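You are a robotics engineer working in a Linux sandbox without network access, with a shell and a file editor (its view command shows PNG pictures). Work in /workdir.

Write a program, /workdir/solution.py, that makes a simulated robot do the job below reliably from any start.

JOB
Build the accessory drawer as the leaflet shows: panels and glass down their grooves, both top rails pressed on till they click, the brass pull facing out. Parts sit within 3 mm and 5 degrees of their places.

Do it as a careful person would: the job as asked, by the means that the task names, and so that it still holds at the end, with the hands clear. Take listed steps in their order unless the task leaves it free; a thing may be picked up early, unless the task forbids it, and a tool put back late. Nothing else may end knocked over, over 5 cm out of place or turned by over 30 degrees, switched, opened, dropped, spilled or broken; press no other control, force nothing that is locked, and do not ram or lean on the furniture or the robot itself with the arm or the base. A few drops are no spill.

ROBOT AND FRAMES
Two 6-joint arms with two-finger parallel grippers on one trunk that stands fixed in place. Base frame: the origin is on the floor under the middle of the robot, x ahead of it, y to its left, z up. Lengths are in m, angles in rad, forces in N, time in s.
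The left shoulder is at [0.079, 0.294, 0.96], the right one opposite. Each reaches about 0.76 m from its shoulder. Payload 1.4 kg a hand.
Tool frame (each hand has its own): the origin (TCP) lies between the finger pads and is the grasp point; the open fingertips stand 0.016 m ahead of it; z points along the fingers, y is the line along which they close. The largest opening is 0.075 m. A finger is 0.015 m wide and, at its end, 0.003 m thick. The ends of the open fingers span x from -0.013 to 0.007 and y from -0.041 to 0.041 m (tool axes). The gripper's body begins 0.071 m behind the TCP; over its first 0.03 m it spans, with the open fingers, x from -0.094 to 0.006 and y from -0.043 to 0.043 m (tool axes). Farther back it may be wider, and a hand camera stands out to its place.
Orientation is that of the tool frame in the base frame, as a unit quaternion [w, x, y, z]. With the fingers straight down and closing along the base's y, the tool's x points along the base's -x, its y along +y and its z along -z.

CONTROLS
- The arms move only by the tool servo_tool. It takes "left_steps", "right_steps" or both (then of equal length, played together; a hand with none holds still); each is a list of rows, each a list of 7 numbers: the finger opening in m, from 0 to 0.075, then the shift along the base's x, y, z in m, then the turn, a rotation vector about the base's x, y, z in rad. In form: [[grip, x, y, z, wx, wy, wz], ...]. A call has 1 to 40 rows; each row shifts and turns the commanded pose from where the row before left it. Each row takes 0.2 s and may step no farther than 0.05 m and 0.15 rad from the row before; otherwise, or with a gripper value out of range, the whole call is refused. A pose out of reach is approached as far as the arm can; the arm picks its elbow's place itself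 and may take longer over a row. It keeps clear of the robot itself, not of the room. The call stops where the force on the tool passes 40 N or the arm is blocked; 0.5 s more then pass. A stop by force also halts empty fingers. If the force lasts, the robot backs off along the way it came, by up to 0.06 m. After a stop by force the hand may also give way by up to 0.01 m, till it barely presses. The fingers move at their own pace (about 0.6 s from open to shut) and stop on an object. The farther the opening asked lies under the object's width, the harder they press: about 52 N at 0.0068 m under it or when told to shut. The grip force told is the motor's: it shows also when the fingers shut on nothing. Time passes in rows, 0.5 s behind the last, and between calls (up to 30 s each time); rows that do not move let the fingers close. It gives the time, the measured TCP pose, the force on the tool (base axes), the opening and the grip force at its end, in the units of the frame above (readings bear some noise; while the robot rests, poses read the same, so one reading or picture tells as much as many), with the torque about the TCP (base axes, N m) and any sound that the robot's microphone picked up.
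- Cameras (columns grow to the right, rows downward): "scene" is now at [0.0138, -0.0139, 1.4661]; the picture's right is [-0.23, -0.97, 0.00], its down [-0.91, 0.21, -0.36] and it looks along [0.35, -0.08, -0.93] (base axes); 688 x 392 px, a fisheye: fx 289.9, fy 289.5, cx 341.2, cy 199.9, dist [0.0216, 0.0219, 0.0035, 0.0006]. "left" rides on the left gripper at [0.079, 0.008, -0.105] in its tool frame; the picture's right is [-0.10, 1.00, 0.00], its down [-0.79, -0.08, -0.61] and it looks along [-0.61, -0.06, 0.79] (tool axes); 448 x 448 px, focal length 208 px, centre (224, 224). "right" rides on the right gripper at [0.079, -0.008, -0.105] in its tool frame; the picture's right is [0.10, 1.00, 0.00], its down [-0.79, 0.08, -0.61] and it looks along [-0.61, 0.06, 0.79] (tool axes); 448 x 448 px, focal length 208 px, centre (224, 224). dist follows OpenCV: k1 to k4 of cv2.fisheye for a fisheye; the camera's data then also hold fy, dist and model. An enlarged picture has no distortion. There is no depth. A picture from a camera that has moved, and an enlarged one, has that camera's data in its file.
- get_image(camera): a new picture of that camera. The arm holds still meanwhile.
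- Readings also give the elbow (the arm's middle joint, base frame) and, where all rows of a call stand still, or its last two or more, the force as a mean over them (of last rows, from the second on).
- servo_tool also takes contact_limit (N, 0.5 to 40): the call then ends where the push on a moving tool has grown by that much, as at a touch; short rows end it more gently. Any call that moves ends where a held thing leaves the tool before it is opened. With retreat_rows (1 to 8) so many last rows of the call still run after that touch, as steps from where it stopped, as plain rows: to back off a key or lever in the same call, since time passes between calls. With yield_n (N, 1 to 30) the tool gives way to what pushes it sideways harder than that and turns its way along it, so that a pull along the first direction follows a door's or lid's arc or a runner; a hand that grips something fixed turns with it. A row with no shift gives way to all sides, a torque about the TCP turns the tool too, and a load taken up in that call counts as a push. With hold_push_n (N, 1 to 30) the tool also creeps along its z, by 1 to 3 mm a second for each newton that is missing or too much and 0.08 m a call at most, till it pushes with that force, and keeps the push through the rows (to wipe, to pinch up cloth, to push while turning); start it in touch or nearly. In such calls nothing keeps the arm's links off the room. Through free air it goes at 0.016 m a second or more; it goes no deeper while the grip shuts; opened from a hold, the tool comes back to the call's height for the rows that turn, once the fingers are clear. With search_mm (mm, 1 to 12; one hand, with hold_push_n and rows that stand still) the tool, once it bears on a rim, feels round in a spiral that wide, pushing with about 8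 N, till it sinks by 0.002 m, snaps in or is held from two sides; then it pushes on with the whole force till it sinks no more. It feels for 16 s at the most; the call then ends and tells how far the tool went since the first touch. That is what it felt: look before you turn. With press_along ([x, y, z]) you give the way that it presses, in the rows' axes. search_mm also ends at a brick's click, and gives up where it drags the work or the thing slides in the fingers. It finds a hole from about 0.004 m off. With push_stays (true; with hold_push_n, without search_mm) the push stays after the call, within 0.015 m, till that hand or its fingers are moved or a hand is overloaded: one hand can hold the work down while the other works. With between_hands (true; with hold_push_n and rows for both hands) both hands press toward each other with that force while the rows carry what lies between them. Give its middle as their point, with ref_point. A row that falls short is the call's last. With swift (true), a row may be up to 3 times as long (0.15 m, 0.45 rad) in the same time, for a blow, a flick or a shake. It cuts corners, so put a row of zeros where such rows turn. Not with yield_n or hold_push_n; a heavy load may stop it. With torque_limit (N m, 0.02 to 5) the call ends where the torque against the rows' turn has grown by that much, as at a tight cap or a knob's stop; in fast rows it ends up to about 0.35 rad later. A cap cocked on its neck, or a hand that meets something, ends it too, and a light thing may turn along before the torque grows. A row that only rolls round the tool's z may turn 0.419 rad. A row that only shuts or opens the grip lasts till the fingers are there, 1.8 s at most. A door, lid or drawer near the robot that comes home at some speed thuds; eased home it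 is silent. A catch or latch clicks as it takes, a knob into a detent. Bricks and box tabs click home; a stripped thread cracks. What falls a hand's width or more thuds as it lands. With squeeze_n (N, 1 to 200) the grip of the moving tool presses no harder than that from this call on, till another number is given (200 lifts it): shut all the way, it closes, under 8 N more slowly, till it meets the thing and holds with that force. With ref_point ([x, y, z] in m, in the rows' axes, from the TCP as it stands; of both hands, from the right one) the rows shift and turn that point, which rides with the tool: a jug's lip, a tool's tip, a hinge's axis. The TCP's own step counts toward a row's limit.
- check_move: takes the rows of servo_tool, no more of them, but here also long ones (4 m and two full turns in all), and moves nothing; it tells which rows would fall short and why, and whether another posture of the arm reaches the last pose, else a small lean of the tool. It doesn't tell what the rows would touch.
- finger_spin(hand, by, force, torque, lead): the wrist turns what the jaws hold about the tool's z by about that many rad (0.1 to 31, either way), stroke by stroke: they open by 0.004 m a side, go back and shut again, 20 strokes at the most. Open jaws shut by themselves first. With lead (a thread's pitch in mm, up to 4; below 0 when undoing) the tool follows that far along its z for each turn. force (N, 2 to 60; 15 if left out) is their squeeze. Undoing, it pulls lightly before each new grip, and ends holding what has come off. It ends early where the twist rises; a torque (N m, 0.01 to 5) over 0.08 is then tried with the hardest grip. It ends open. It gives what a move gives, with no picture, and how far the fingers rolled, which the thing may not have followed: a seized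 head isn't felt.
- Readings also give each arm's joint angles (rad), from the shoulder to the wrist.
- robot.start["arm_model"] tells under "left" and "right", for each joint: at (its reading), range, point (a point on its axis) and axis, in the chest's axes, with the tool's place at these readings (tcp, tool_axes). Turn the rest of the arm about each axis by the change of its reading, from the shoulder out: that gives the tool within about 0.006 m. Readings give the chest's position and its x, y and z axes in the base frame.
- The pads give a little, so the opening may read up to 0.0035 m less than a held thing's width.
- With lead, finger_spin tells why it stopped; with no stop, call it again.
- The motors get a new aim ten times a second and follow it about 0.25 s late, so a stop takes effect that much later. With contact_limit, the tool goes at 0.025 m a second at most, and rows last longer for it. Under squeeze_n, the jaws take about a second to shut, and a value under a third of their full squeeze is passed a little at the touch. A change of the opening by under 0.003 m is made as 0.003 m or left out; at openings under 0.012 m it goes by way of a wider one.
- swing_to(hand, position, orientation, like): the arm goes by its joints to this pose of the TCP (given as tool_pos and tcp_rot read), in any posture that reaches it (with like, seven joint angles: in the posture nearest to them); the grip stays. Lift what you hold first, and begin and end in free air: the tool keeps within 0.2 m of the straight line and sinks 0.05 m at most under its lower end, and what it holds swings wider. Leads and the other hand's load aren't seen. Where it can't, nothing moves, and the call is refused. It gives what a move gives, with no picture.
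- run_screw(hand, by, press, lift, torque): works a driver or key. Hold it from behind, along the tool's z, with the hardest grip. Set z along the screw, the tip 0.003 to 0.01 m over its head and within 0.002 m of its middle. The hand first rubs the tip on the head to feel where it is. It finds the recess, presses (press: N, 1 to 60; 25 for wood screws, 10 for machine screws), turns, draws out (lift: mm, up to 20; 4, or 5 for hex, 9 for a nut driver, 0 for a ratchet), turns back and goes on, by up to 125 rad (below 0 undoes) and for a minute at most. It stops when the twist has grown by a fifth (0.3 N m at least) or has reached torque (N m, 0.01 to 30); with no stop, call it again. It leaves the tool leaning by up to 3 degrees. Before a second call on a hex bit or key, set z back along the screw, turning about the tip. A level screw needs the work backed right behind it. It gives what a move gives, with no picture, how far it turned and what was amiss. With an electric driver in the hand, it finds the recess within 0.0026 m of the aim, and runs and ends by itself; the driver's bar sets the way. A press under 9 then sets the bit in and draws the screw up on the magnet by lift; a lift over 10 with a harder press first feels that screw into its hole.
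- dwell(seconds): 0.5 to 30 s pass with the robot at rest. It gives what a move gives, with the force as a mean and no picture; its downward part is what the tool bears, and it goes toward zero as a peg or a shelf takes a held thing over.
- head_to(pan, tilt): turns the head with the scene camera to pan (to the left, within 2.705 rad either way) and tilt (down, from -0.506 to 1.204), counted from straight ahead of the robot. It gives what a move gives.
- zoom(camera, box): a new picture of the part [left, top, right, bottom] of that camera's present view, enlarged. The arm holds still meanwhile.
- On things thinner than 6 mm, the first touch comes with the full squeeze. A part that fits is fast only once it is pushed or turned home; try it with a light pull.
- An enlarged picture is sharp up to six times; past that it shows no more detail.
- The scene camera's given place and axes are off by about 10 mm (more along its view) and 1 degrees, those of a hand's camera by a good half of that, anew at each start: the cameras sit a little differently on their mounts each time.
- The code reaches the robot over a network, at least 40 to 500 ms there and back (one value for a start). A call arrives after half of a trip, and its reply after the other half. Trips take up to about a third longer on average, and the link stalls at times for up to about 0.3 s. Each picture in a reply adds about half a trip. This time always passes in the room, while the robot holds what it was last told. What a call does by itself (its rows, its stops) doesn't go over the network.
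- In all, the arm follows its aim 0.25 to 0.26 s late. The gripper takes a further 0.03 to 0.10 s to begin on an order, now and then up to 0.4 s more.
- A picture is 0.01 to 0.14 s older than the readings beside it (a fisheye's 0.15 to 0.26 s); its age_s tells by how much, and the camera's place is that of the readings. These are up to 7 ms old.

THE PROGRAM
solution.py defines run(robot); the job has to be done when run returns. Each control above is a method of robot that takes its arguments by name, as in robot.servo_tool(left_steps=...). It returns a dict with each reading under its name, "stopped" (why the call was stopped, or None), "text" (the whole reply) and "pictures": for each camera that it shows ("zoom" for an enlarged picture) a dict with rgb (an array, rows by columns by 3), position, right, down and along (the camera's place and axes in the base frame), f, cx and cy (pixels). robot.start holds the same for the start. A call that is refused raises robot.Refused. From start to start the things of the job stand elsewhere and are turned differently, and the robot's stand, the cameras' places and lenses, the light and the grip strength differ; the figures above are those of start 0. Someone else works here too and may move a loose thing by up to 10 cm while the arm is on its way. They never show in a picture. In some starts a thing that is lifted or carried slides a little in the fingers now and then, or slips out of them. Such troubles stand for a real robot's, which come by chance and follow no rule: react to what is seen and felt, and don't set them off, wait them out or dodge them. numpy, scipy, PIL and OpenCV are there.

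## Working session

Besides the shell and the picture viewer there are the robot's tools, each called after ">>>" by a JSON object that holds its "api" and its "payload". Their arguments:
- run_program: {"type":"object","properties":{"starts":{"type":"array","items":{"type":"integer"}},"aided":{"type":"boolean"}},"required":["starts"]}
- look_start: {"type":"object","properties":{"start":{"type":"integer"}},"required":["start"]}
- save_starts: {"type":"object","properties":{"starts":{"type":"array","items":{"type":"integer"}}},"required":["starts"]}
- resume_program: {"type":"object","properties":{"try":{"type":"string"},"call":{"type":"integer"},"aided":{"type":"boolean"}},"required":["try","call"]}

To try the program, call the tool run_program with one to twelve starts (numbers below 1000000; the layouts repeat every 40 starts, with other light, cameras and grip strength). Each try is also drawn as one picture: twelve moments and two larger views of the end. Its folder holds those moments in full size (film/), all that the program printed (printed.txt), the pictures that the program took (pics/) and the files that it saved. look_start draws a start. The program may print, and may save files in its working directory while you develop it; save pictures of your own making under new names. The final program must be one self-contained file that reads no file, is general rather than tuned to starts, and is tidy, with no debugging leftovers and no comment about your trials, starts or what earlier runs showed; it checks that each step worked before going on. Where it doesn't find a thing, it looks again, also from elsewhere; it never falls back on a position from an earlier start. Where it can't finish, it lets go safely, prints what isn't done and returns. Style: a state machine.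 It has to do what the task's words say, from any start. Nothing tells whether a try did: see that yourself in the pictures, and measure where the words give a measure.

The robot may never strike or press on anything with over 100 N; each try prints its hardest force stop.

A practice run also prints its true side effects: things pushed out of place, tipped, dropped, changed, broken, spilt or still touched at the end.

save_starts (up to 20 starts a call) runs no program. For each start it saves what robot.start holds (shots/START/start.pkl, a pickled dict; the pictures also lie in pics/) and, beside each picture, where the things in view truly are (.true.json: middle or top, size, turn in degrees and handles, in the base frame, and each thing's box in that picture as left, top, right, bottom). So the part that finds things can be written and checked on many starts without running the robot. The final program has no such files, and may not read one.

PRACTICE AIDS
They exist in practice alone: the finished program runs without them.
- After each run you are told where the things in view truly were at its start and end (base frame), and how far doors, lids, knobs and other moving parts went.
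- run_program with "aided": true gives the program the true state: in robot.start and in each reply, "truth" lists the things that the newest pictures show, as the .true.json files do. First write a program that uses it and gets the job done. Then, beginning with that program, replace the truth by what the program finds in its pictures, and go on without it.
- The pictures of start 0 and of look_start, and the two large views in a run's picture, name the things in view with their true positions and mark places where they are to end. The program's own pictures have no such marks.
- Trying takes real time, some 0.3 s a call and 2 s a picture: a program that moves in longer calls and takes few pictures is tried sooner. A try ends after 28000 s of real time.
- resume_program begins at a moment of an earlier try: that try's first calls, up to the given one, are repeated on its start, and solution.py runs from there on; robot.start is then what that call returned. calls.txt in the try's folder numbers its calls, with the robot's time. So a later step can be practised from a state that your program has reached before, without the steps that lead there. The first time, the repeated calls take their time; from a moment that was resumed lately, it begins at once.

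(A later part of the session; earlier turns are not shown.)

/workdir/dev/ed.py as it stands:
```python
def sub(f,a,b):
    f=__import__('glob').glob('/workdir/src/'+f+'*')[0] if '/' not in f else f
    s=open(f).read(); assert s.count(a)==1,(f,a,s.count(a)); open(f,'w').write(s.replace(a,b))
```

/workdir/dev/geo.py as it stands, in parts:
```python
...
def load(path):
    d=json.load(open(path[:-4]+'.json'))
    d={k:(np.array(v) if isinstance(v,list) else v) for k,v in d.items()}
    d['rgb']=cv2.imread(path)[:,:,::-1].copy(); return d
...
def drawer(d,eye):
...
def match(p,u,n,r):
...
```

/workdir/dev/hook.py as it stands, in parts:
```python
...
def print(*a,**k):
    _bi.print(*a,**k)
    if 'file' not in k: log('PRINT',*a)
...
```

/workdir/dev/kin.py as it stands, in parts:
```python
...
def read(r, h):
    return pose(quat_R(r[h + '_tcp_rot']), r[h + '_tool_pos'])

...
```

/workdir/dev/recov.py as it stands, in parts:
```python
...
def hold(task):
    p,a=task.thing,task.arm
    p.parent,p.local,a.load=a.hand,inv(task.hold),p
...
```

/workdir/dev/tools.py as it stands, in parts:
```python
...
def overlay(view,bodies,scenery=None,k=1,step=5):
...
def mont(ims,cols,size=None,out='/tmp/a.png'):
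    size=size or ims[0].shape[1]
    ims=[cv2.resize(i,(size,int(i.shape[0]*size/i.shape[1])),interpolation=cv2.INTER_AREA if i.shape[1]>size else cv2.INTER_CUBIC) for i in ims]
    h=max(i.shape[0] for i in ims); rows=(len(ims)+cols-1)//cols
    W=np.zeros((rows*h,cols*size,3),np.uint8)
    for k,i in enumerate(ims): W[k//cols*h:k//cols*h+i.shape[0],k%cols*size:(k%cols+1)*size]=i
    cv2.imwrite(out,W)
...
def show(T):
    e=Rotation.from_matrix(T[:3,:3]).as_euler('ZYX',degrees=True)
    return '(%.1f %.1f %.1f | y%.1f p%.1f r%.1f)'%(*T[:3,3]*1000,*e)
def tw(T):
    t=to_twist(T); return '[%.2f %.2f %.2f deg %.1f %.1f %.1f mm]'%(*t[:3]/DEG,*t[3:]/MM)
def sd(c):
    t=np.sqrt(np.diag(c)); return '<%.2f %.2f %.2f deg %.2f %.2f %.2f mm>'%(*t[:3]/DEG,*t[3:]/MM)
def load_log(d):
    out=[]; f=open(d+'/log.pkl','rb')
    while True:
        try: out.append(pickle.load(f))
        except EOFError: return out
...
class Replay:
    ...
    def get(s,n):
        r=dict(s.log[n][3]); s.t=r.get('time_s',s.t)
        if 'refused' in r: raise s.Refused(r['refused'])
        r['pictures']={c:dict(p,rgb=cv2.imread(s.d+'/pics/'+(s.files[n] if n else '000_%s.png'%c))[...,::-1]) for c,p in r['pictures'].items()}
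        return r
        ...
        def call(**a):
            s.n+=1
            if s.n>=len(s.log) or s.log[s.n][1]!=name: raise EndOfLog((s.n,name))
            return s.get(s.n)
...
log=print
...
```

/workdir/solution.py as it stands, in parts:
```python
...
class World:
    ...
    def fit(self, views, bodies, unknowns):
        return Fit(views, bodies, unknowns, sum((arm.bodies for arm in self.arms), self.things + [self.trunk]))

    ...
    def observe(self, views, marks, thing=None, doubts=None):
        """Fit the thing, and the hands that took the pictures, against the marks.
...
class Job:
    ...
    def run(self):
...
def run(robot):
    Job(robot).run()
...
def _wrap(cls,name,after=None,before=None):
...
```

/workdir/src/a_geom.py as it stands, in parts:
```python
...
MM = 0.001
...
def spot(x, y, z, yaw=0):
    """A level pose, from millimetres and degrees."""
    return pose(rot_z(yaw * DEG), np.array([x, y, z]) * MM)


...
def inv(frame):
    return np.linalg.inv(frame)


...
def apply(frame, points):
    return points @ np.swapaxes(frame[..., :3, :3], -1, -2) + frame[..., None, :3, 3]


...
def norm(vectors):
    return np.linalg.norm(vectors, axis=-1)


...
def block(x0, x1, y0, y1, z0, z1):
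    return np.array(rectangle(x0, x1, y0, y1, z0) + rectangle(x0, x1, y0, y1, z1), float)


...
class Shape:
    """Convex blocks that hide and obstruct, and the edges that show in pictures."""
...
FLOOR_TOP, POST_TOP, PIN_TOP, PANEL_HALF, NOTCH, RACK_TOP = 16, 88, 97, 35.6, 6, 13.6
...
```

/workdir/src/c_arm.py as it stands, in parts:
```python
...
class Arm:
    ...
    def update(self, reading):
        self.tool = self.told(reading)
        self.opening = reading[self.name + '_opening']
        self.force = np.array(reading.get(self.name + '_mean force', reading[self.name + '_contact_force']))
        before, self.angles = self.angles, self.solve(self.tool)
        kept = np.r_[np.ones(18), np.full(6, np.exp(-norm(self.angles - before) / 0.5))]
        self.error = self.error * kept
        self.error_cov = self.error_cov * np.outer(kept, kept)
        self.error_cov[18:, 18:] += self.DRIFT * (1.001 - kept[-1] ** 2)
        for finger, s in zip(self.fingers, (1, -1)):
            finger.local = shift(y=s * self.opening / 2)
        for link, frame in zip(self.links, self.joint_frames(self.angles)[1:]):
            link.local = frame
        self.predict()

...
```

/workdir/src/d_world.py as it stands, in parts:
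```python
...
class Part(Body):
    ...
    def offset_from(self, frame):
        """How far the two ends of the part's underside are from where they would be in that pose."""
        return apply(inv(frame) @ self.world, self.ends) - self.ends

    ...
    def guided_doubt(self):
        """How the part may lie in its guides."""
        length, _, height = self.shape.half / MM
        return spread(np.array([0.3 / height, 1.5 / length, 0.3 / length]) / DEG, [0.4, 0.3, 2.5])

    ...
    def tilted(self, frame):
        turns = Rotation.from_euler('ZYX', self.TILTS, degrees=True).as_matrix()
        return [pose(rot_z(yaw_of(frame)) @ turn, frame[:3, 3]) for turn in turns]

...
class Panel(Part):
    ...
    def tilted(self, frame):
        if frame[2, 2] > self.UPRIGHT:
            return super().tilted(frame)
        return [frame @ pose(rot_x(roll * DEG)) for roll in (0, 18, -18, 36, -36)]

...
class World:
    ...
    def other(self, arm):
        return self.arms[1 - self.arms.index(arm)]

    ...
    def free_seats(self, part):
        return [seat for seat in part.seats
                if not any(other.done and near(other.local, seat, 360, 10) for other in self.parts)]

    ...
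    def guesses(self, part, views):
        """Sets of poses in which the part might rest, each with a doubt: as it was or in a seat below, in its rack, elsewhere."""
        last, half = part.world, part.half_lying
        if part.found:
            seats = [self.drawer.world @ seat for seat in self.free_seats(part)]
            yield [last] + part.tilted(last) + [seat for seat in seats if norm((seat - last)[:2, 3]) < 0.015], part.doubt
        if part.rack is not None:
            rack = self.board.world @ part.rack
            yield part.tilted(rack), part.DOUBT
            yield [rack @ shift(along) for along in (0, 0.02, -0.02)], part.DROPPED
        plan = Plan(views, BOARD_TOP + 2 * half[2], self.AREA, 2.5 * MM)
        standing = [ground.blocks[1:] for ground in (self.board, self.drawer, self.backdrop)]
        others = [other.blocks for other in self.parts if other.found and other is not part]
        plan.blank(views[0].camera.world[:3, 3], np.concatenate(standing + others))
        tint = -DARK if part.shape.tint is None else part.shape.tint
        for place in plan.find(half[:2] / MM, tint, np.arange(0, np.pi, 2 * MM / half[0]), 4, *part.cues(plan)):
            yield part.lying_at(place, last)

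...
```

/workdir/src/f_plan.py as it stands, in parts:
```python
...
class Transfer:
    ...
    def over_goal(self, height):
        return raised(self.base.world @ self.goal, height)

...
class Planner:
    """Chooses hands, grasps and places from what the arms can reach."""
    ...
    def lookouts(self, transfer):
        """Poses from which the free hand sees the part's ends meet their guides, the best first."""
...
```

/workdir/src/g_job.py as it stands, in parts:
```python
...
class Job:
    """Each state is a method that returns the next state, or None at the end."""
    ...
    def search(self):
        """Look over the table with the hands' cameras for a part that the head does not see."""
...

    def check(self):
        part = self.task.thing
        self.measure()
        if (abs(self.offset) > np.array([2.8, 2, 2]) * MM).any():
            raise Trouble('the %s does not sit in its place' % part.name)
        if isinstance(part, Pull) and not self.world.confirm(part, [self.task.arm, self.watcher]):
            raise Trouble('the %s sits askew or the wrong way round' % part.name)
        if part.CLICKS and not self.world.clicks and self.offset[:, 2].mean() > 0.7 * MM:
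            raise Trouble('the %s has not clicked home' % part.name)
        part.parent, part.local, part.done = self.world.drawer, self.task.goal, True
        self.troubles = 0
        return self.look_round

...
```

View /tmp/a.png

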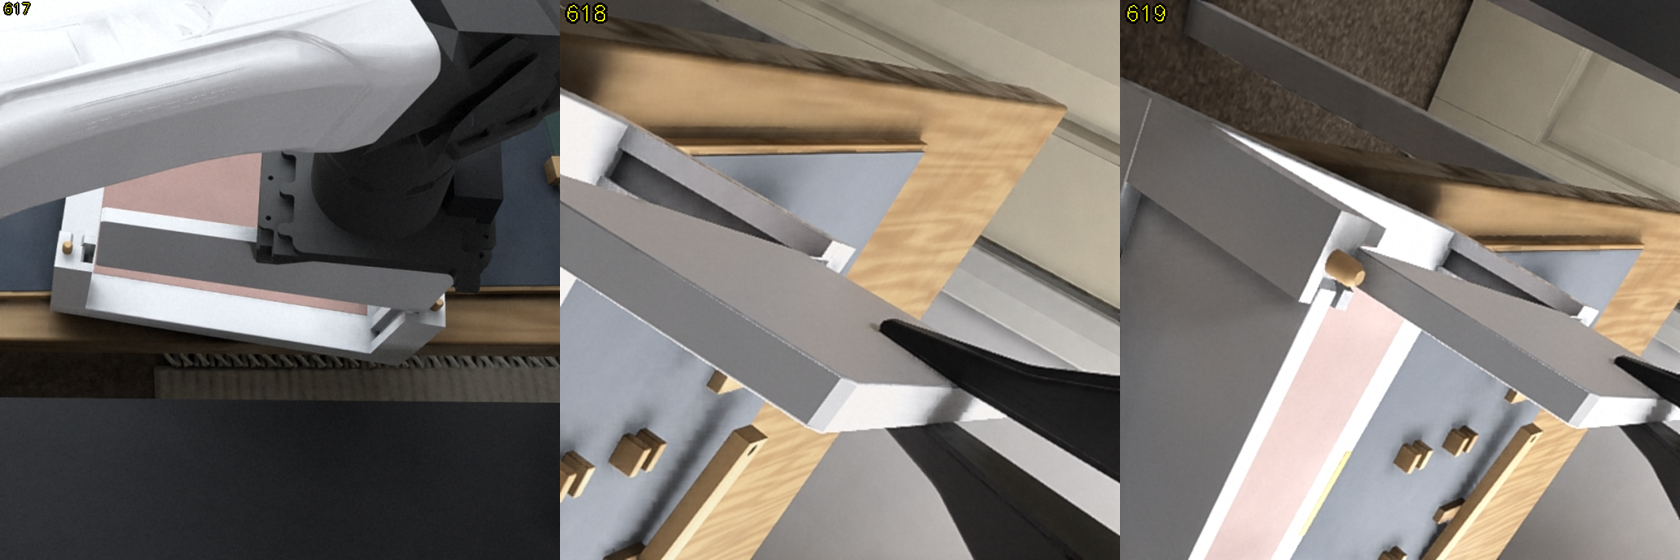

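```bash
cd /workdir && python3 - <<'E'
exec(open('dev/tools.py').read())
import re
L=load_log('runs/029_start74')
lines=open('runs/029_start74/dbg.txt').read().split('\n')
for i,l in enumerate(lines):
    m=re.search(r'OFF \[(.*?)\].*lead \[(.*?)\]',l)
    if not m: continue
    n=int(lines[i-1].split()[0])
    if not 575<n<660: continue
    o=[float(x) for x in m.group(1).split()]
    T=L[n-2][3].get('truth')
    T=T if isinstance(T,list) else T.get('things',T)
    if n<590: print([t for t in T if t['name'] in('drawer floor',)])
    print(n,o,[(t['name'][:4],t['centre'],t['yaw'],t.get('tilt')) for t in T if t['name']=='drawer floor' or (t['name']=='side panel' and t['centre'][0]<0.3)])
E
```

```text
[{'name': 'drawer floor', 'centre': [0.374, -0.149, 0.796], 'size': [0.3, 0.22, 0.097], 'yaw': 171.0, 'tilt': 0, 'foot_top_z': [0.748, 0.845]}]
578 [-0.3, 0.2, 82.3, -0.3, -0.3, 83.3] [('draw', [0.374, -0.149, 0.796], 171.0, 0), ('side', [0.235, -0.133, 0.885], 171.0, 0)]
[{'name': 'drawer floor', 'centre': [0.374, -0.149, 0.796], 'size': [0.3, 0.22, 0.097], 'yaw': 171.0, 'tilt': 0, 'foot_top_z': [0.748, 0.845]}]
582 [-2.1, -1.5, 74.8, -2.1, -2.1, 74.5] [('draw', [0.374, -0.149, 0.796], 171.0, 0), ('side', [0.234, -0.131, 0.877], 171.0, 0)]
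[{'name': 'drawer floor', 'centre': [0.374, -0.149, 0.796], 'size': [0.3, 0.22, 0.097], 'yaw': 171.0, 'tilt': 0, 'foot_top_z': [0.748, 0.845]}]
586 [-2.3, -1.7, 68.3, -2.3, -2.2, 68.7] [('draw', [0.374, -0.149, 0.796], 171.0, 0), ('side', [0.234, -0.131, 0.871], 171.0, 0)]
590 [-1.4, -1.0, 66.0, -1.4, -2.0, 68.8] [('draw', [0.374, -0.149, 0.796], 171.0, 0), ('side', [0.234, -0.131, 0.87], 171.0, 1)]
594 [-1.3, -0.5, 64.6, -1.3, -2.0, 68.7] [('draw', [0.374, -0.149, 0.796], 171.0, 0), ('side', [0.234, -0.131, 0.869], 171.0, 1)]
599 [-2.7, -1.8, 77.8, -2.8, -3.3, 81.5] [('draw', [0.374, -0.149, 0.796], 171.0, 0), ('side', [0.233, -0.13, 0.882], 171.0, 1)]
603 [1.0, 0.4, 78.1, 1.0, -0.8, 79.6] [('draw', [0.374, -0.149, 0.796], 171.0, 0), ('side', [0.235, -0.134, 0.882], 171.0, 1)]
607 [0.2, -0.5, 76.6, 0.2, -0.3, 76.5] [('draw', [0.374, -0.149, 0.796], 171.0, 0), ('side', [0.235, -0.134, 0.879], 171.0, 0)]
611 [-0.0, -0.8, 67.4, -0.0, -0.6, 68.8] [('draw', [0.374, -0.149, 0.796], 171.0, 0), ('side', [0.235, -0.133, 0.871], 171.0, 1)]
615 [0.3, -0.7, 65.7, 0.3, -0.5, 68.5] [('draw', [0.374, -0.15, 0.796], 171.0, 0), ('side', [0.235, -0.133, 0.87], 171.0, 1)]
619 [0.4, -0.6, 63.9, 0.4, -0.4, 68.5] [('draw', [0.374, -0.15, 0.796], 171.0, 0), ('side', [0.235, -0.133, 0.869], 171.0, 2)]
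624 [-0.5, -0.8, 78.8, -0.5, -0.5, 83.3] [('draw', [0.374, -0.15, 0.796], 171.0, 0), ('side', [0.235, -0.133, 0.884], 171.0, 2)]
628 [-0.4, -0.7, 77.7, -0.4, -0.3, 79.4] [('draw', [0.374, -0.15, 0.796], 171.0, 0), ('side', [0.235, -0.134, 0.881], 171.0, 1)]
632 [0.1, -0.4, 65.4, 0.0, -0.1, 68.3] [('draw', [0.374, -0.15, 0.796], 171.0, 0), ('side', [0.235, -0.134, 0.87], 171.0, 1)]
636 [0.9, -0.1, 64.2, 0.8, 0.1, 68.4] [('draw', [0.374, -0.15, 0.796], 171.0, 0), ('side', [0.235, -0.134, 0.869], 171.0, 1)]
640 [1.3, 0.1, 63.5, 1.2, 0.1, 68.5] [('draw', [0.374, -0.15, 0.796], 171.0, 0), ('side', [0.235, -0.134, 0.869], 171.0, 2)]
645 [0.5, 0.3, 78.8, 0.4, -0.2, 84.0] [('draw', [0.374, -0.15, 0.796], 171.0, 0), ('side', [0.235, -0.134, 0.886], 171.0, 2)]
649 [-1.0, -0.5, 77.1, -1.0, -0.8, 77.3] [('draw', [0.374, -0.15, 0.796], 171.0, 0), ('side', [0.235, -0.133, 0.88], 171.0, 1)]
653 [-0.7, -0.5, 66.8, -0.7, -0.9, 68.6] [('draw', [0.374, -0.15, 0.796], 171.0, 0), ('side', [0.235, -0.133, 0.87], 171.0, 1)]
657 [-0.7, -0.4, 65.6, -0.7, -0.8, 68.4] [('draw', [0.374, -0.15, 0.796], 171.0, 0), ('side', [0.235, -0.133, 0.87], 171.0, 1)]
```

```bash
cd /workdir; cat dev/snap.py; cat dev/cases.py; cat dev/replay.py; ls -la dev/*.pkl dev/snaps 2>/dev/null | head -30; cat dev/bench.py | head -50
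```

```text
# usage: snap.py rundir call -> dev/snaps/NAME_call.pkl : the world as it stood when refresh began after this call
exec(open('/workdir/dev/tools.py').read())
d=sys.argv[1]; N=int(sys.argv[2])
exec(compile(open(d+'/solution.py').read(),'solution.py','exec'))
R=Replay(d); Recorder=lambda r:r; log=lambda *a:None
def snap(w):
    if R.n>=N:
        B=[w.head,w.board,w.drawer]+w.parts+[b for a in w.arms for b in a.bodies]
        os.makedirs('/workdir/dev/snaps',exist_ok=True)
        pickle.dump(dict(d=d,n=R.n,local=[b.local for b in B],parent=[None if b.parent is None else B.index(b.parent) for b in B],found=[p.found for p in w.parts],done=[p.done for p in w.parts],
          tool=[a.tool for a in w.arms],load=[None,None],ns=[],cams=[],error=[(a.error,a.error_cov) for a in w.arms]),open('/workdir/dev/snaps/%s_%d.pkl'%(os.path.basename(d),N),'wb')); raise EndOfLog()
_wrap(World,'refresh',None,snap)
try: run(R)
except EndOfLog as e: _bi.print(d,'end',e,R.n)
# usage: cases.py out rundir... -> pickles (world copy, pictures, bodies, unknowns) after each observe
exec(open('/workdir/dev/tools.py').read())
import copy
OUT=[]
for d in sys.argv[2:]:
    exec(compile(open(d+'/solution.py').read(),'solution.py','exec'))
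    R=Replay(d); Recorder=lambda r:r; log=lambda *a:None
    def snap(w):
        B=[w.head,w.board,w.drawer]+w.parts+[b for a in w.arms for b in a.bodies]
        return B,dict(local=[b.local for b in B],parent=[None if b.parent is None else B.index(b.parent) for b in B],found=[p.found for p in w.parts],done=[p.done for p in w.parts],
             tool=[a.tool for a in w.arms],load=[a.load and B.index(a.load) for a in w.arms],prior=[b.prior for b in B],prior_cov=[b.prior_cov for b in B])
    def observe(w,*a,_o=World.observe,**k):
        f=_o(w,*a,**k); B,S=snap(w)
        ns=[n for n in range(R.n,0,-1) if n in R.files][:len(f.views)][::-1]
        OUT.append(dict(S,d=d,ns=ns,cams=[B.index(v.camera) for v in f.views],bodies=[B.index(b) for b in f.bodies],unknowns=[B.index(b) for b in f.unknowns],
             sup=[[f.support(b,[v]) for v in f.views] for b in f.bodies],total=f.support()[0]))
        return f
    World.observe=observe
    try: run(R)
    except EndOfLog as e: pass
    print(d,R.n,len(R.log),len(OUT),flush=True)
pickle.dump(OUT,open(sys.argv[1],'wb'))
# usage: replay.py rundir cols size n1 n2 ... [cur] [v] -> overlays of the fits that ended at these calls
exec(open('/workdir/dev/tools.py').read())
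d=sys.argv[1]; cur='cur' in sys.argv; verbose='v' in sys.argv
cols,size=int(sys.argv[2]),int(sys.argv[3]); NS=[int(a) for a in sys.argv[4:] if a.isdigit()]
src=open('/workdir/solution.py' if cur else d+'/solution.py').read()
exec(compile(src,'solution.py','exec'))
R=Replay(d); Recorder=lambda r:r
log=(lambda *a: _bi.print(*a) if R.n>=min(NS)-3 else None) if verbose else (lambda *a:None)
IM={}
def draw(w,*a):
    if R.n in NS:
        f=_fits[-1]; IM[R.n]=[label(overlay(v,f.bodies,f.scenery,k=size/v.size[0],step=8),R.n) for v in f.views]
_wrap(World,'observe',draw); _wrap(World,'best_pose',draw)
R.log=R.log[:max(NS)+1]
try: run(R)
except EndOfLog as e: _bi.print('end',e)
mont([i for n in NS for i in IM.get(n,[])],cols,size)
-rw-r--r-- 1 agent agent    925543 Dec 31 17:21 dev/c1.pkl
-rw-r--r-- 1 agent agent   1163524 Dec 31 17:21 dev/c2.pkl
-rw-r--r-- 1 agent agent 102296180 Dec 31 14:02 dev/det.pkl
-rw-r--r-- 1 agent agent     79599 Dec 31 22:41 dev/pullsets.pkl

dev/snaps:
total 280
drwxr-xr-x 2 agent agent  4096 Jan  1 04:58 .
drwxr-xr-x 5 agent agent  4096 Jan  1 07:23 ..
-rw-r--r-- 1 agent agent 14189 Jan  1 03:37 024_start35_73.pkl
-rw-r--r-- 1 agent agent 14190 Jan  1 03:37 024_start60_146.pkl
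-rw-r--r-- 1 agent agent 13873 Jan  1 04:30 024_start65_16.pkl
-rw-r--r-- 1 agent agent 14190 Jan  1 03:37 024_start66_89.pkl
-rw-r--r-- 1 agent agent 14254 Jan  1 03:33 025_start0_214.pkl
-rw-r--r-- 1 agent agent 13934 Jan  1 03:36 025_start12_10.pkl
-rw-r--r-- 1 agent agent 14256 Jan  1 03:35 025_start17_199.pkl
-rw-r--r-- 1 agent agent 14253 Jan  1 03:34 025_start21_108.pkl
-rw-r--r-- 1 agent agent 14256 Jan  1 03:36 025_start25_244.pkl
-rw-r--r-- 1 agent agent 14256 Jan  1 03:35 025_start26_218.pkl
-rw-r--r-- 1 agent agent 14256 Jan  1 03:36 025_start30_195.pkl
-rw-r--r-- 1 agent agent 14252 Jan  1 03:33 025_start3_72.pkl
-rw-r--r-- 1 agent agent 14253 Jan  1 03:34 025_start5_144.pkl
-rw-r--r-- 1 agent agent 14253 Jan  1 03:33 025_start9_99.pkl
-rw-r--r-- 1 agent agent 14256 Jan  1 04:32 026_start30_253.pkl
-rw-r--r-- 1 agent agent 14257 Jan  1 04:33 026_start60_279.pkl
-rw-r--r-- 1 agent agent 14257 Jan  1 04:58 027_start26_264.pkl
exec(open('/workdir/dev/tools.py').read())
C=[c for f in ('c1','c2') for c in pickle.load(open('dev/%s.pkl'%f,'rb'))]
C=[c for c in C if len(c['ns'])==1 and c['total']>0.78 and (len(c['bodies'])==2 or c['ns'][0]%3==0) and 9 not in c['bodies']]
V=0
exec(sys.argv[1] if len(sys.argv)>1 else '')
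rng=np.random.default_rng(1); res=[]; t=time.time(); IM=[]
for c in C:
    w,B,views=load_case(c)
    arm=[a for a in w.arms if a.camera is views[0].camera][0]
    E=arm.error_map(arm.tool); cov=E@arm.error_cov@E.T; ref=arm.hand.local
    arm.hand.expect(ref,cov); f=w.fit(views,[w.board,w.drawer]+[p for p in w.parts if p.done],[arm.hand]).refine(); s0,n0=f.support(); ref=arm.hand.local; shown=0
    for k in range(3):
        z=1.2*rng.normal(size=6)
        arm.hand.expect(ref@from_twist(np.linalg.cholesky(cov)@z),cov)
        f=w.fit(views,[w.board,w.drawer]+[p for p in w.parts if p.done],[arm.hand]).search()
        ok=near(ref,arm.hand.local,0.7,3)
        res.append((ok or f.support()[0]>s0-0.02,f.support()[0],ok))
        if not ok and V:
            print(c['d'][-6:],c['ns'],'ref %.2f/%d got %.2f/%d'%(s0,n0,*f.support()),'z %.1f'%norm(z),tw(inv(ref)@arm.hand.local))
            if not shown and not res[-1][0]: IM.append(label(overlay(views[0],f.bodies,f.scenery,step=7),'%s %s'%(c['d'][-2:],c['ns']))); shown=1
res=np.array(res); bad=res[res[:,0]==0]
print(sys.argv[1:],len(res),'fail',len(bad),'off',int((res[:,2]==0).sum()),'%.2fs'%((time.time()-t)/len(res)),np.sort(bad[:,1]).round(2)[::3])
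if IM: mont(IM[:12],4,360)
```

```bash
cd /workdir && export OMP_NUM_THREADS=1; cat > dev/at.py <<'E'
# usage: at.py rundir call [call..] -> /tmp/at_<call>.pkl: deep copy of world + args before that observe
exec(open('/workdir/dev/tools.py').read())
d=sys.argv[1]; NS=[int(a) for a in sys.argv[2:]]
exec(compile(open(d+'/solution.py').read(),'solution.py','exec'))
R=Replay(d); Recorder=lambda r:r; log=lambda *a:None
class Stub: pass
def snap(w,*a):
    if R.n in NS:
        r=w.robot; w.robot=None
        pickle.dump((w,a,JOB.task),open('/tmp/at_%s_%d.pkl'%(d.split('start')[1],R.n),'wb')); w.robot=r
_wrap(World,'observe',None,snap)
R.log=R.log[:max(NS)+1]
try: run(R)
except EndOfLog as e: _bi.print('end',e)
E
time python3 dev/at.py runs/028_start74 194 197 200 208 2>&1 | tail -3
cat > /tmp/t.py <<'E'
exec(open('/workdir/dev/tools.py').read())
w,a,task=pickle.load(open('/tmp/at_74_208.pkl','rb'))
views,marks,part,doubts=a
print(w.observe(*a), show(part.world), show(w.drawer.world), show(w.head.world))
f=w.fit(views,marks+[part],[part])
mont([overlay(v,f.bodies,f.scenery,k=700/v.size[0],step=8) for v in views],3,700)
L=load_log('runs/028_start74')
print([(t['name'],t['centre'],t['yaw']) for t in L[206][3]['truth'] if 'yaw' in t] if isinstance(L[206][3]['truth'],list) else L[206][3]['truth'])
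E
python3 /tmp/t.py
```

```text
end (209, 'servo_tool')
(np.float64(0.8518987341772152), np.float64(0.8382838283828383)) (245.7 -138.8 876.2 | y-101.5 p-0.1 r0.0) (381.9 -166.3 748.0 | y168.7 p0.0 r0.0) (32.6 -4.7 1467.0 | y-90.2 p1.0 r-151.1)
[('drawer floor', [0.373, -0.148, 0.796], 170.0), ('side panel', [0.509, -0.173, 0.8], -10.0), ('side panel', [0.235, -0.128, 0.879], 169.0), ('back panel', [0.354, -0.246, 0.8], -10.0), ('glass pane', [0.429, -0.361, 0.784], 1.0), ('brass pull', [0.312, 0.142, 0.756], -178.0), ('top rail', [0.495, 0.225, 0.761], 90.0), ('top rail', [0.353, -0.514, 0.761], 76.0), ('grey work board', [0.425, -0.146, 0.752], -89.0)]
real	1m23.967s
user	1m21.821s
sys	0m1.621s
```

View /tmp/a.png

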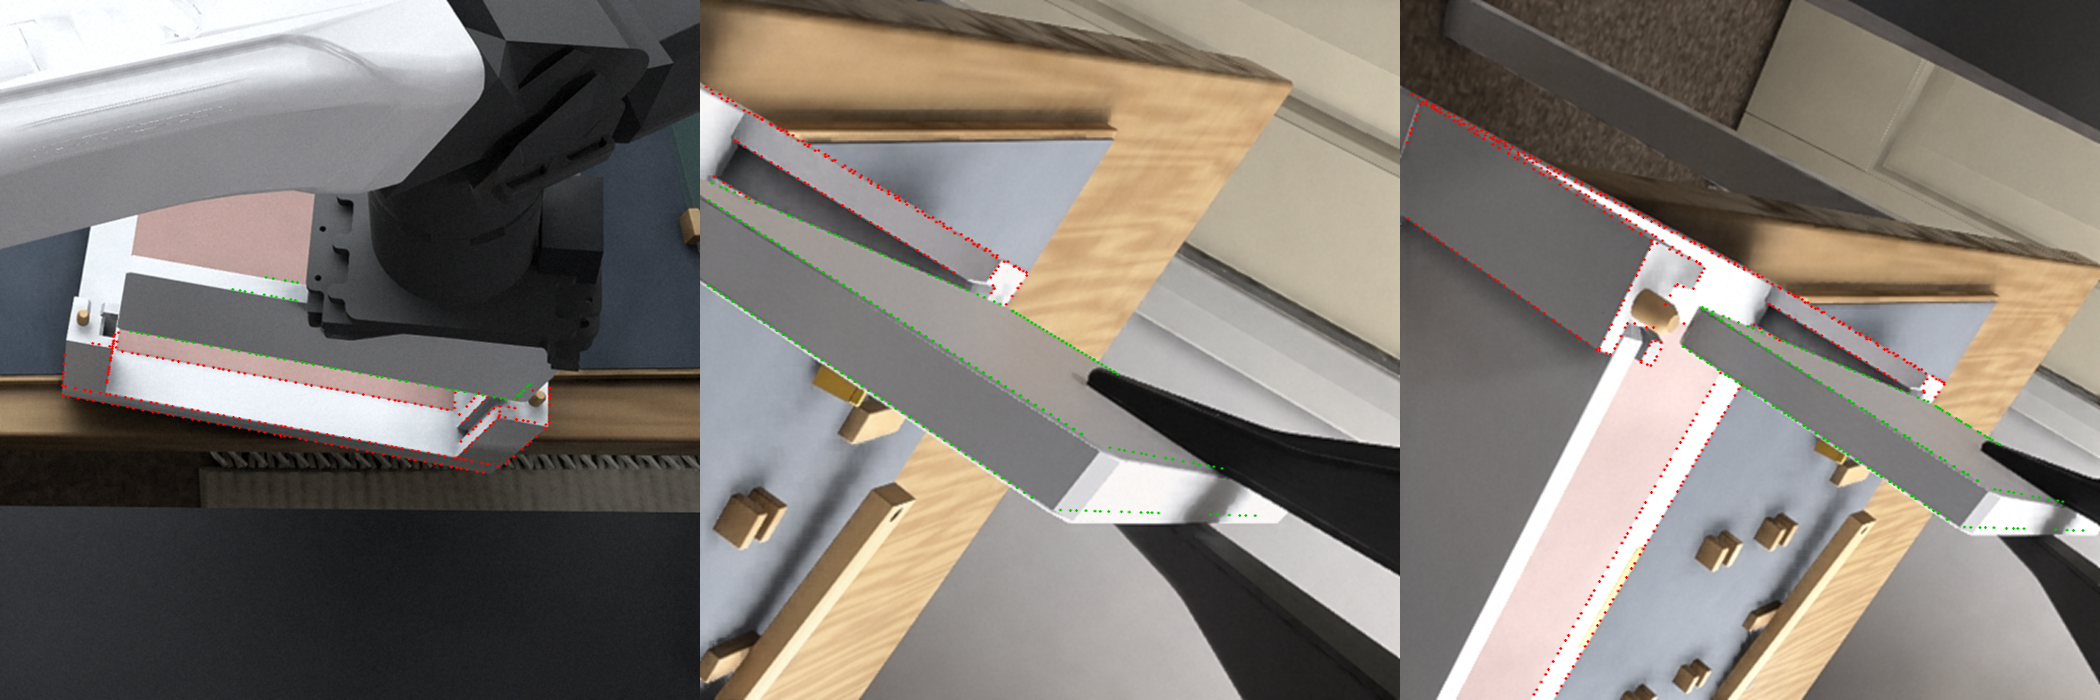

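```bash
cd /workdir && export OMP_NUM_THREADS=1; sed -n 388,427p src/f_plan.py; cat > /tmp/t.py <<'E'
exec(open('/workdir/dev/tools.py').read())
for d in ((0,0,0),(4,0,3),(2,0,3),(0,0,3)):
    w,a,task=pickle.load(open('/tmp/at_74_208.pkl','rb'))
    views,marks,part,doubts=a
    part.local=part.local@spot(*d)
    s=w.observe(*a); print(d,np.round(s,2),(part.offset_from(task.over_goal(0))/MM).ravel().round(1),sd(part.cov),tw(task.hold@part.local))
for n in (194,200):
    w,a,task=pickle.load(open('/tmp/at_74_%d.pkl'%n,'rb'))
    views,marks,part,doubts=a; print(tw(task.hold@part.local),[sd(x) for x in doubts])
    s=w.observe(*a); print(n,np.round(s,2),(part.offset_from(task.over_goal(0))/MM).ravel().round(1),sd(part.cov),tw(task.hold@part.local))
E
python3 /tmp/t.py
```

```text
    def lookouts(self, transfer):
        """Poses from which the free hand sees the part's ends meet their guides, the best first."""
        world, worker, part = self.world, transfer.arm, transfer.thing
        arm, head = world.other(worker), world.head.world[:3, 3]
        frames = [transfer.over_goal(height) for height in (transfer.entry, 0, transfer.entry + 0.05)]
        busy = [worker.posed(worker.within_reach(frame @ transfer.hold)) for frame in frames]
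        ends = apply(frames[0], part.ends)
        around = np.vstack([block(-15, 15, -15, 15, -35, 25) * MM + end for end in ends])

        def sight(eye, bodies):
            rays = (ends - eye) / norm(ends - eye)[:, None]
            seen = ~ray_hits(eye, ends, np.concatenate([body.planes for body in bodies]), 1.0, -0.008)
            return seen[:, None, None] * (np.eye(3) - rays[:, :, None] * rays[:, None])

        options = []
        for heading, dip, distance, aside, roll in product(range(0, 360, 15), (12, 22, 32, 42, 52),
                                                           (0.25, 0.3, 0.37, 0.45, 0.55), (0, 20, -20), (0, 60, -60)):
            way = tool_turn(heading * DEG, (90 - dip) * DEG)[:, 2]
            turn = rot(roll * DEG * way) @ tool_turn((heading + aside) * DEG, (75 - dip) * DEG)
            eye = ends.mean(0) - distance * way
            tool = pose(turn, eye - turn @ arm.camera.local[:3, 3])
            strain, seen = arm.strain(tool), apply(inv(tool @ arm.camera.local), ends)
            if strain < 3 and (abs(seen[:, :2]) < 0.9 * seen[:, 2:]).all() and arm.elbow_is_out(tool):
                bodies = arm.posed(arm.solve(tool))
                sights = sight(head, busy[0] + bodies) + sight(eye, busy[0] + bodies[2:4]) * 0.5 / distance + 0.05 * np.eye(3)
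                broadside = abs(frames[0][:2, 1] @ rot_z(heading * DEG)[:2, 0])
                blur = np.sqrt(np.trace(inv(sights), axis1=1, axis2=2)).sum()
                awkward = 0.1 * strain + (distance < 0.3) + 0.5 * bool(aside) + bool(roll)
                behind_arm = ray_hits(eye, around, np.concatenate([link.planes for link in bodies[4:6]])).mean()
                used = sum(near(tool, other, 30, 90) for other in transfer.lookouts)
                options.append((blur + 1.5 * abs(broadside - 0.8) + awkward + 15 * behind_arm + 2 * used, tool, bodies))
        others = sum(busy, worker.bodies) + [Body(part.shape, None, frame) for frame in frames] + world.obstacles()
        cramped = []
        for _, tool, bodies in sorted(options, key=lambda option: option[0]):
            free = clearance(np.vstack([body.hull for body in bodies[:4] + bodies[5:]]), others)
            if free > 0.045:
                yield tool
            elif free > 0.03:
                cramped.append(tool)
        yield from cramped
(0, 0, 0) [0.85 0.84] [-0.4  0.4 76.4 -0.4 -0.3 76.8] <0.11 0.28 0.07 deg 0.67 0.14 0.40 mm> [0.42 0.24 -0.00 deg -7.2 1.1 -4.7 mm]
(4, 0, 3) [0.92 0.85] [ 3.8  0.  78.5  3.8 -0.9 79.6] <0.11 0.18 0.07 deg 0.57 0.14 0.28 mm> [0.13 0.03 -0.06 deg -3.1 0.6 -2.3 mm]
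(2, 0, 3) [0.89 0.85] [ 1.7  0.1 78.1  1.7 -0.7 79.6] <0.11 0.21 0.07 deg 0.67 0.14 0.31 mm> [0.22 -0.08 -0.01 deg -5.2 0.7 -2.5 mm]
(0, 0, 3) [0.89 0.84] [ 0.2  0.1 77.8  0.2 -0.6 79.4] <0.11 0.22 0.07 deg 0.68 0.14 0.32 mm> [0.22 -0.10 0.01 deg -6.8 0.8 -2.7 mm]
[0.09 -0.08 0.01 deg -0.7 -0.4 -3.5 mm] ['<0.70 1.32 0.70 deg 1.27 0.60 2.06 mm>', '<0.70 5.05 0.70 deg 5.05 0.60 8.81 mm>']
194 [0.68 0.64] [ -1.5   5.7 102.1  -1.5   7.2  98.8] <0.19 0.36 0.15 deg 0.38 0.20 1.13 mm> [0.67 0.08 -0.05 deg -1.1 -0.2 -3.8 mm]
[0.67 0.08 -0.05 deg -1.1 -0.2 -3.8 mm] ['<0.80 0.80 0.80 deg 3.00 3.00 3.00 mm>', '<1.00 5.10 1.00 deg 5.86 3.00 9.28 mm>']
200 [0.88 0.83] [ -7.5   5.9 101.7  -7.5   7.4  98.1] <0.12 0.27 0.07 deg 1.20 0.19 0.43 mm> [0.33 0.20 -0.04 deg -6.9 0.5 -4.6 mm]
```

```bash
cd /workdir && export OMP_NUM_THREADS=1; cat > /tmp/t.py <<'E'
exec(open('/workdir/dev/tools.py').read())
def panel2(half):
    body = block(-half, half, -4, 4, -PANEL_HALF, PANEL_HALF)
    lines = [line for y in (-4, 4) for s in (-1, 1) for line in (
        ((2 - half, y, s * PANEL_HALF), (half - 2, y, s * PANEL_HALF)),
        ((s * half, y, 2 - PANEL_HALF), (s * half, y, PANEL_HALF - 2)))]
    extra=[((sx*x,-4,sz*z),(sx*x,4,sz*z)) for sx in (-1,1) for sz in (-1,1) for x,z in ((half,PANEL_HALF-1.2),(half-1.2,PANEL_HALF))]
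    return Shape([body], lines + lines[1::2]+extra*2)
for new in (0,1):
  for n,ds in ((208,((0,0,0),(2,0,3),(4,0,3),(6,0,3))),(200,((0,0,0),(0,0,2)))):
   for d in ds:
    w,a,task=pickle.load(open('/tmp/at_74_%d.pkl'%n,'rb'))
    views,marks,part,doubts=a
    if new: part.shape=panel2(93)
    part.local=part.local@spot(*d)
    s=w.observe(views,marks,part,(Job.ARRIVED,doubts[1])); print(new,n,d,np.round(s,2),(part.offset_from(task.over_goal(0))/MM).ravel().round(1),sd(part.cov),tw(task.hold@part.local))
E
python3 /tmp/t.py
```

```text
0 208 (0, 0, 0) [0.85 0.84] [-0.7  0.4 76.4 -0.7 -0.3 76.7] <0.12 0.35 0.08 deg 1.13 0.17 0.50 mm> [0.42 0.27 0.00 deg -7.5 1.1 -4.7 mm]
0 208 (2, 0, 3) [0.85 0.83] [-0.1  0.3 76.6 -0.1 -0.4 77. ] <0.12 0.35 0.08 deg 1.19 0.17 0.50 mm> [0.42 0.24 -0.01 deg -6.9 1.1 -4.5 mm]
0 208 (4, 0, 3) [0.85 0.83] [ 0.4  0.3 76.7  0.4 -0.4 77.2] <0.12 0.35 0.08 deg 1.19 0.17 0.50 mm> [0.42 0.21 -0.01 deg -6.5 1.0 -4.4 mm]
0 208 (6, 0, 3) [0.87 0.83] [ 1.8  0.2 76.9  1.7 -0.7 79.7] <0.12 0.26 0.08 deg 1.19 0.17 0.41 mm> [0.23 -0.46 -0.05 deg -5.4 0.8 -3.0 mm]
0 200 (0, 0, 0) [0.88 0.83] [ -7.5   5.9 101.7  -7.5   7.4  98.1] <0.12 0.27 0.07 deg 1.20 0.19 0.43 mm> [0.33 0.20 -0.04 deg -6.9 0.5 -4.6 mm]
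0 200 (0, 0, 2) [0.88 0.84] [ -7.4   5.8 101.8  -7.4   7.4  98.1] <0.12 0.26 0.07 deg 1.19 0.18 0.43 mm> [0.33 0.21 -0.03 deg -6.8 0.5 -4.5 mm]
1 208 (0, 0, 0) [0.82 0.84] [-0.3  0.4 76.4 -0.3 -0.3 76.8] <0.11 0.22 0.07 deg 0.72 0.16 0.42 mm> [0.43 0.24 -0.01 deg -7.1 1.1 -4.7 mm]
1 208 (2, 0, 3) [0.82 0.83] [-0.1  0.3 76.6 -0.1 -0.4 76.9] <0.11 0.22 0.07 deg 0.72 0.16 0.42 mm> [0.43 0.29 0.00 deg -6.9 1.1 -4.5 mm]
1 208 (4, 0, 3) [0.82 0.83] [ 0.   0.3 76.7  0.  -0.4 76.9] <0.11 0.22 0.07 deg 0.72 0.16 0.42 mm> [0.43 0.30 0.00 deg -6.7 1.0 -4.5 mm]
1 208 (6, 0, 3) [0.86 0.85] [ 4.1  0.  78.5  4.1 -1.  79.1] <0.12 0.15 0.07 deg 0.42 0.14 0.29 mm> [-0.06 0.19 -0.08 deg -2.7 0.8 -2.5 mm]
1 200 (0, 0, 0) [0.86 0.83] [ -6.5   5.8 101.7  -6.5   7.3  98.8] <0.11 0.19 0.07 deg 0.74 0.16 0.36 mm> [0.30 -0.04 -0.07 deg -6.1 0.4 -4.2 mm]
1 200 (0, 0, 2) [0.86 0.84] [ -6.5   5.8 101.8  -6.5   7.2  98.8] <0.11 0.19 0.07 deg 0.74 0.16 0.36 mm> [0.30 -0.01 -0.07 deg -6.0 0.4 -4.1 mm]
```

```bash
cd /workdir && export OMP_NUM_THREADS=1; cat > /tmp/t.py <<'E'
exec(open('/workdir/dev/tools.py').read())
w,a,task=pickle.load(open('/tmp/at_74_194.pkl','rb'))
P=Planner(w); arm=w.other(task.arm); g=task.over_goal(task.entry)
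for k,tool in enumerate(P.lookouts(task)):
    eye=(inv(g)@tool@arm.camera.local)[:3,3]
    print(show(tool),(eye/MM).round(0),'broad %.2f'%(abs(eye[1])/norm(eye[:2])))
    if k>14: break
E
python3 /tmp/t.py; cat > dev/looks.py <<'E'
import glob,re,sys,numpy as np,collections
from scipy.spatial.transform import Rotation as Ro
H=collections.defaultdict(list)
for f in sorted(glob.glob('runs/'+sys.argv[1]+'*/dbg.txt')):
    cur=None
    for l in open(f):
        m=re.search(r'best drawer floor \S+ \((\S+) (\S+) \S+ \| y(\S+)',l)
        if m: D=[float(x) for x in m.groups()]
        m=re.match(r'TASK (.*?) (left|right) to drawer floor.*goal \((\S+) (\S+) \S+ \| y(\S+)',l)
        if l.startswith('TASK'): cur=None; T=m and m.groups()
        m=re.search(r'lookout \((\S+) (\S+) (\S+) \| y(\S+) p(\S+) r(\S+)\)',l)
        if m and T and cur is None:
            v=[float(x) for x in m.groups()]; eye=np.array(v[:3])+Ro.from_euler('ZYX',v[3:],degrees=True).apply([79,0,-105])
            e=Ro.from_euler('Z',-D[2],degrees=True).apply(eye-[D[0],D[1],0])-[float(T[2]),float(T[3]),0]; e=Ro.from_euler('Z',-float(T[4]),degrees=True).apply(e)
            cur=[0]; H[T[0].split()[-1],int(abs(e[1])/np.hypot(*e[:2])*5)].append(cur)
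        if cur and re.match(r'\d+ \d+s ENTER',l): cur[0]+=1
for k in sorted(H): print(k,len(H[k]),dict(collections.Counter(c[0] for c in H[k])))
E
python3 dev/looks.py '02[0-9]'
```

```text
(257.2 -330.3 904.0 | y-175.9 p11.1 r134.9) [278. -18.  77.] broad 0.06
(214.1 -313.6 934.2 | y168.9 p5.7 r142.0) [241. -81. 123.] broad 0.32
(260.3 -315.8 934.2 | y-176.1 p5.7 r142.0) [254. -16. 123.] broad 0.06
(207.3 -326.8 904.0 | y169.1 p11.1 r134.9) [264. -89.  77.] broad 0.32
(170.0 -299.6 934.2 | y153.9 p5.7 r142.0) [ 212. -141.  123.] broad 0.55
('pane', 1) 5 {1: 5}
('pane', 2) 11 {1: 11}
('pane', 3) 14 {1: 14}
('pane', 4) 41 {1: 39, 2: 2}
('panel', 0) 9 {1: 7, 4: 1, 19: 1}
('panel', 1) 5 {1: 5}
('panel', 2) 21 {1: 18, 3: 1, 2: 2}
('panel', 3) 84 {1: 81, 2: 3}
('panel', 4) 140 {1: 129, 2: 7, 9: 1, 5: 1, 4: 1, 0: 1}
('pull', 0) 6 {1: 6}
('pull', 1) 3 {1: 3}
('pull', 2) 7 {1: 6, 0: 1}
('pull', 3) 19 {1: 18, 2: 1}
('pull', 4) 29 {1: 28, 2: 1}
('rail', 0) 3 {2: 1, 1: 2}
('rail', 1) 3 {1: 2, 6: 1}
('rail', 2) 4 {1: 4}
('rail', 3) 54 {1: 46, 2: 8}
('rail', 4) 70 {1: 59, 2: 4, 3: 3, 0: 4}
```

```bash
cd /workdir && python3 - <<'E'
exec(open('dev/ed.py').read())
sub('f_', """                options.append((blur + 1.5 * abs(broadside - 0.8) + awkward + 15 * behind_arm + 2 * used, tool, bodies))
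""", """                end_on = np.interp(broadside, (0, 0.4, 0.8, 1), (4, 0.6, 0, 0.3))
                options.append((blur + end_on + awkward + 15 * behind_arm + 3 * used, tool, bodies))
""")
sub('c_', """        self.force = np.array(reading.get(self.name + '_mean force', reading[self.name + '_contact_force']))
""", "")
sub('g_', """        if (abs(self.offset) > np.array([2.8, 2, 2]) * MM).any():
""", """        if not self.task.entered or abs(self.offset[:, 2]).max() > 2 * MM:
""")
sub('g_', """    def check(self):
""", """    def check(self):
        \"\"\"A part that is right down is held in place by its guides.\"\"\"
""")
sub('d_', """        if part.found:
            seats = [self.drawer.world @ seat for seat in self.free_seats(part)]
            yield [last] + part.tilted(last) + [seat for seat in seats if norm((seat - last)[:2, 3]) < 0.015], part.doubt
""", """        seats = [seat for seat in self.drawer.world @ self.free_seats(part) if norm((seat - last)[:2, 3]) < 0.015]
        if part.found:
            yield [last] + part.tilted(last) + seats, part.doubt
        if seats:
            yield seats, part.guided_doubt()
""")
E
awk '/TASK first side/{f=1} /TASK second/{f=0} f' runs/029_start84/dbg.txt | cut -c1-150 | awk '/ CARRY/{g=1} g' | head -52
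```

```text
134 185s CARRY
   137 obs l[-1.0 -0.7 0.3|0.3 2.8 3.3] M 82/82 T 68/94 d[0.3 -0.1 -0.0|0.5 -0.1 -1.3]
137 192s WATCH
   lookout (252.4 -340.3 902.8 | y-175.9 p11.1 r134.9)
   140 obs r[-1.5 -3.3 -5.1|-12.2 -0.6 0.6] M 77
140 200s ALIGN
   143 obsn r[-1.5 -3.2 -5.2|-12.5 -0.6 1.1] M 58/69/93 T 68/98/93 d[-0.4 0.2 -0.6|-0.2 -0.5 2.4]
      OFF [  2.4   3.9 104.    2.4   0.6 104.5] roll 0.2 lead [ 0.  0. -0.] inhand [-0.6 -0.1 -1.3|0.1 -0.8 0.4]
   147 obsn r[-1.6 -3.2 -5.2|-12.6 -0.6 1.2] M 57/73/92 T 86/97/96 d[0.0 0.2 0.3|-0.6 0.1 -0.9]
      OFF [-1.9  0.9 80.3 -1.9  0.9 78.6] roll 0.1 lead [ 0. -1.  1.] inhand [-0.6 0.1 -1.0|-0.5 -0.7 -0.4]
   151 obsn r[-1.6 -3.2 -5.3|-12.6 -0.6 1.3] M 57/71/92 T 93/96/96 d[0.3 -0.0 0.0|0.0 0.6 0.0]
      OFF [-1.5  0.1 76.7 -1.5  0.5 76.1] roll 0.3 lead [ 1. -2.  1.] inhand [-0.2 0.0 -1.0|-0.5 -0.1 -0.5]
   155 obsn r[-1.6 -3.2 -5.3|-12.6 -0.6 1.3] M 45/73/93 T 87/94/97 d[-0.2 -0.0 0.1|-0.0 -0.1 -0.1]
   156 obs r[-1.5 -3.2 -5.2|-12.4 -0.7 1.1] M 78
   159 obsn r[-1.5 -3.2 -5.2|-12.4 -0.7 1.1] M 42/73/93 T 87/93/97 d[-0.1 0.0 0.0|-0.1 -0.0 0.0]
PRINT align: the first side panel or its place is not where it should be
159 209s RECOVER
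   grip 0.0073
160 215s REGAIN
   166 best drawer floor 0.69 (350.3 -67.9 748.0 | y-142.1 p0.0 r0.0)
   166 best drawer floor 0.71 (350.3 -67.9 748.0 | y-142.1 p0.0 r0.0)
   168 obs l[-1.0 -0.6 0.4|0.1 2.6 3.4] M 83/82 T 68/91 d[0.3 -0.3 0.1|0.8 -0.1 -1.3]
168 222s CARRY
   171 obs l[-0.9 -0.7 0.5|0.4 2.0 3.2] M 83/82 T 67/93 d[0.1 0.1 0.0|0.2 -0.1 -0.9]
171 228s WATCH
   lookout (252.4 -340.4 902.8 | y-175.9 p11.1 r134.9)
   174 obs r[-1.4 -3.4 -5.1|-12.3 -0.5 0.6] M 76
174 236s ALIGN
   177 obsn r[-1.5 -3.3 -5.2|-12.5 -0.7 1.0] M 57/70/94 T 75/98/93 d[-0.5 0.0 -0.4|-0.6 -0.4 3.1]
      OFF [ -0.2  -0.6 109.6  -0.2  -1.6 109.8] roll 0.1 lead [0. 0. 0.] inhand [-0.5 -0.1 -1.2|-0.1 -0.8 0.5]
   181 obsn r[-1.5 -3.3 -5.2|-12.6 -0.8 1.0] M 50/75/92 T 77/95/96 d[0.2 0.1 0.1|-0.7 -0.4 -0.7]
   182 obs r[-1.5 -3.3 -5.2|-12.5 -0.7 0.9] M 78
   185 obsn r[-1.5 -3.3 -5.2|-12.5 -0.7 0.9] M 39/73/91 T 92/94/97 d[0.2 0.0 0.0|-0.1 -0.1 -0.1]
PRINT align: the first side panel or its place is not where it should be
185 240s RECOVER
   grip 0.0073
186 245s REGAIN
   192 best drawer floor 0.72 (350.2 -67.8 748.0 | y-142.1 p0.0 r0.0)
   192 best drawer floor 0.72 (350.3 -67.8 748.0 | y-142.1 p0.0 r0.0)
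   194 obs l[-1.0 -0.7 0.6|0.4 1.3 3.3] M 82/82 T 64/94 d[0.1 -0.2 0.2|1.2 0.7 -2.1]
194 252s CARRY
   197 obs l[-0.9 -0.6 0.6|1.2 1.0 3.7] M 83/83 T 65/92 d[0.1 0.2 0.1|0.1 0.1 -0.8]
197 258s WATCH
   lookout (252.5 -340.3 902.8 | y-175.9 p11.1 r134.9)
   200 obs r[-1.4 -3.3 -5.0|-12.0 -0.6 0.5] M 78
200 266s ALIGN
   203 obsn r[-1.4 -3.3 -5.1|-12.1 -0.8 0.9] M 57/67/93 T 96/81/88 d[0.1 0.0 -0.3|-0.3 -0.6 4.2]
      OFF [ -3.   -0.8 104.2  -3.   -1.6 101.8] roll 0.3 lead [ 0. -0.  0.] inhand [0.2 -0.0 -1.1|0.2 -1.0 1.0]
   207 obsn r[-1.5 -3.2 -5.1|-12.2 -0.6 1.2] M 54/74/92 T 94/81/96 d[-0.0 0.1 0.3|-0.7 -0.0 -0.2]
   208 obs r[-1.5 -3.3 -5.1|-12.1 -0.6 1.0] M 79
   211 obsn r[-1.5 -3.2 -5.1|-12.1 -0.5 1.3] M 53/73/93 T 94/80/96 d[-0.0 0.0 0.1|-0.1 0.2 -0.0]
      OFF [-0.1 -0.6 79.6 -0.1  0.2 79.9] roll -0.0 lead [ 0.  0. -3.] inhand [0.1 0.0 -0.7|-0.6 -0.8 0.8]
```

```bash
cd /workdir && export OMP_NUM_THREADS=1; python3 dev/at.py runs/029_start84 159 185 2>&1 | tail -1;  python3 dev/at.py runs/029_start81 128 146 2>&1 | tail -1
cat > /tmp/t.py <<'E'
exec(open('/workdir/dev/tools.py').read())
IM=[]
for n in ('84_159','84_185','81_128'):
    w,a,task=pickle.load(open('/tmp/at_%s.pkl'%n,'rb'))
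    views,marks,part,doubts=a
    print(w.observe(*a))
    f=w.fit(views,marks+[part],[part]); v=views[0]
    IM.append(overlay(v,f.bodies,f.scenery,k=640/v.size[0],step=7))
mont(IM,3,640)
E
python3 /tmp/t.py
```

```text
end (186, 'servo_tool')
end (147, 'servo_tool')
(np.float64(0.9526143790849673), np.float64(0.41700404858299595))
(np.float64(0.9596899224806201), np.float64(0.3944223107569721))
(np.float64(0.9423076923076923), np.float64(0.640625))
```

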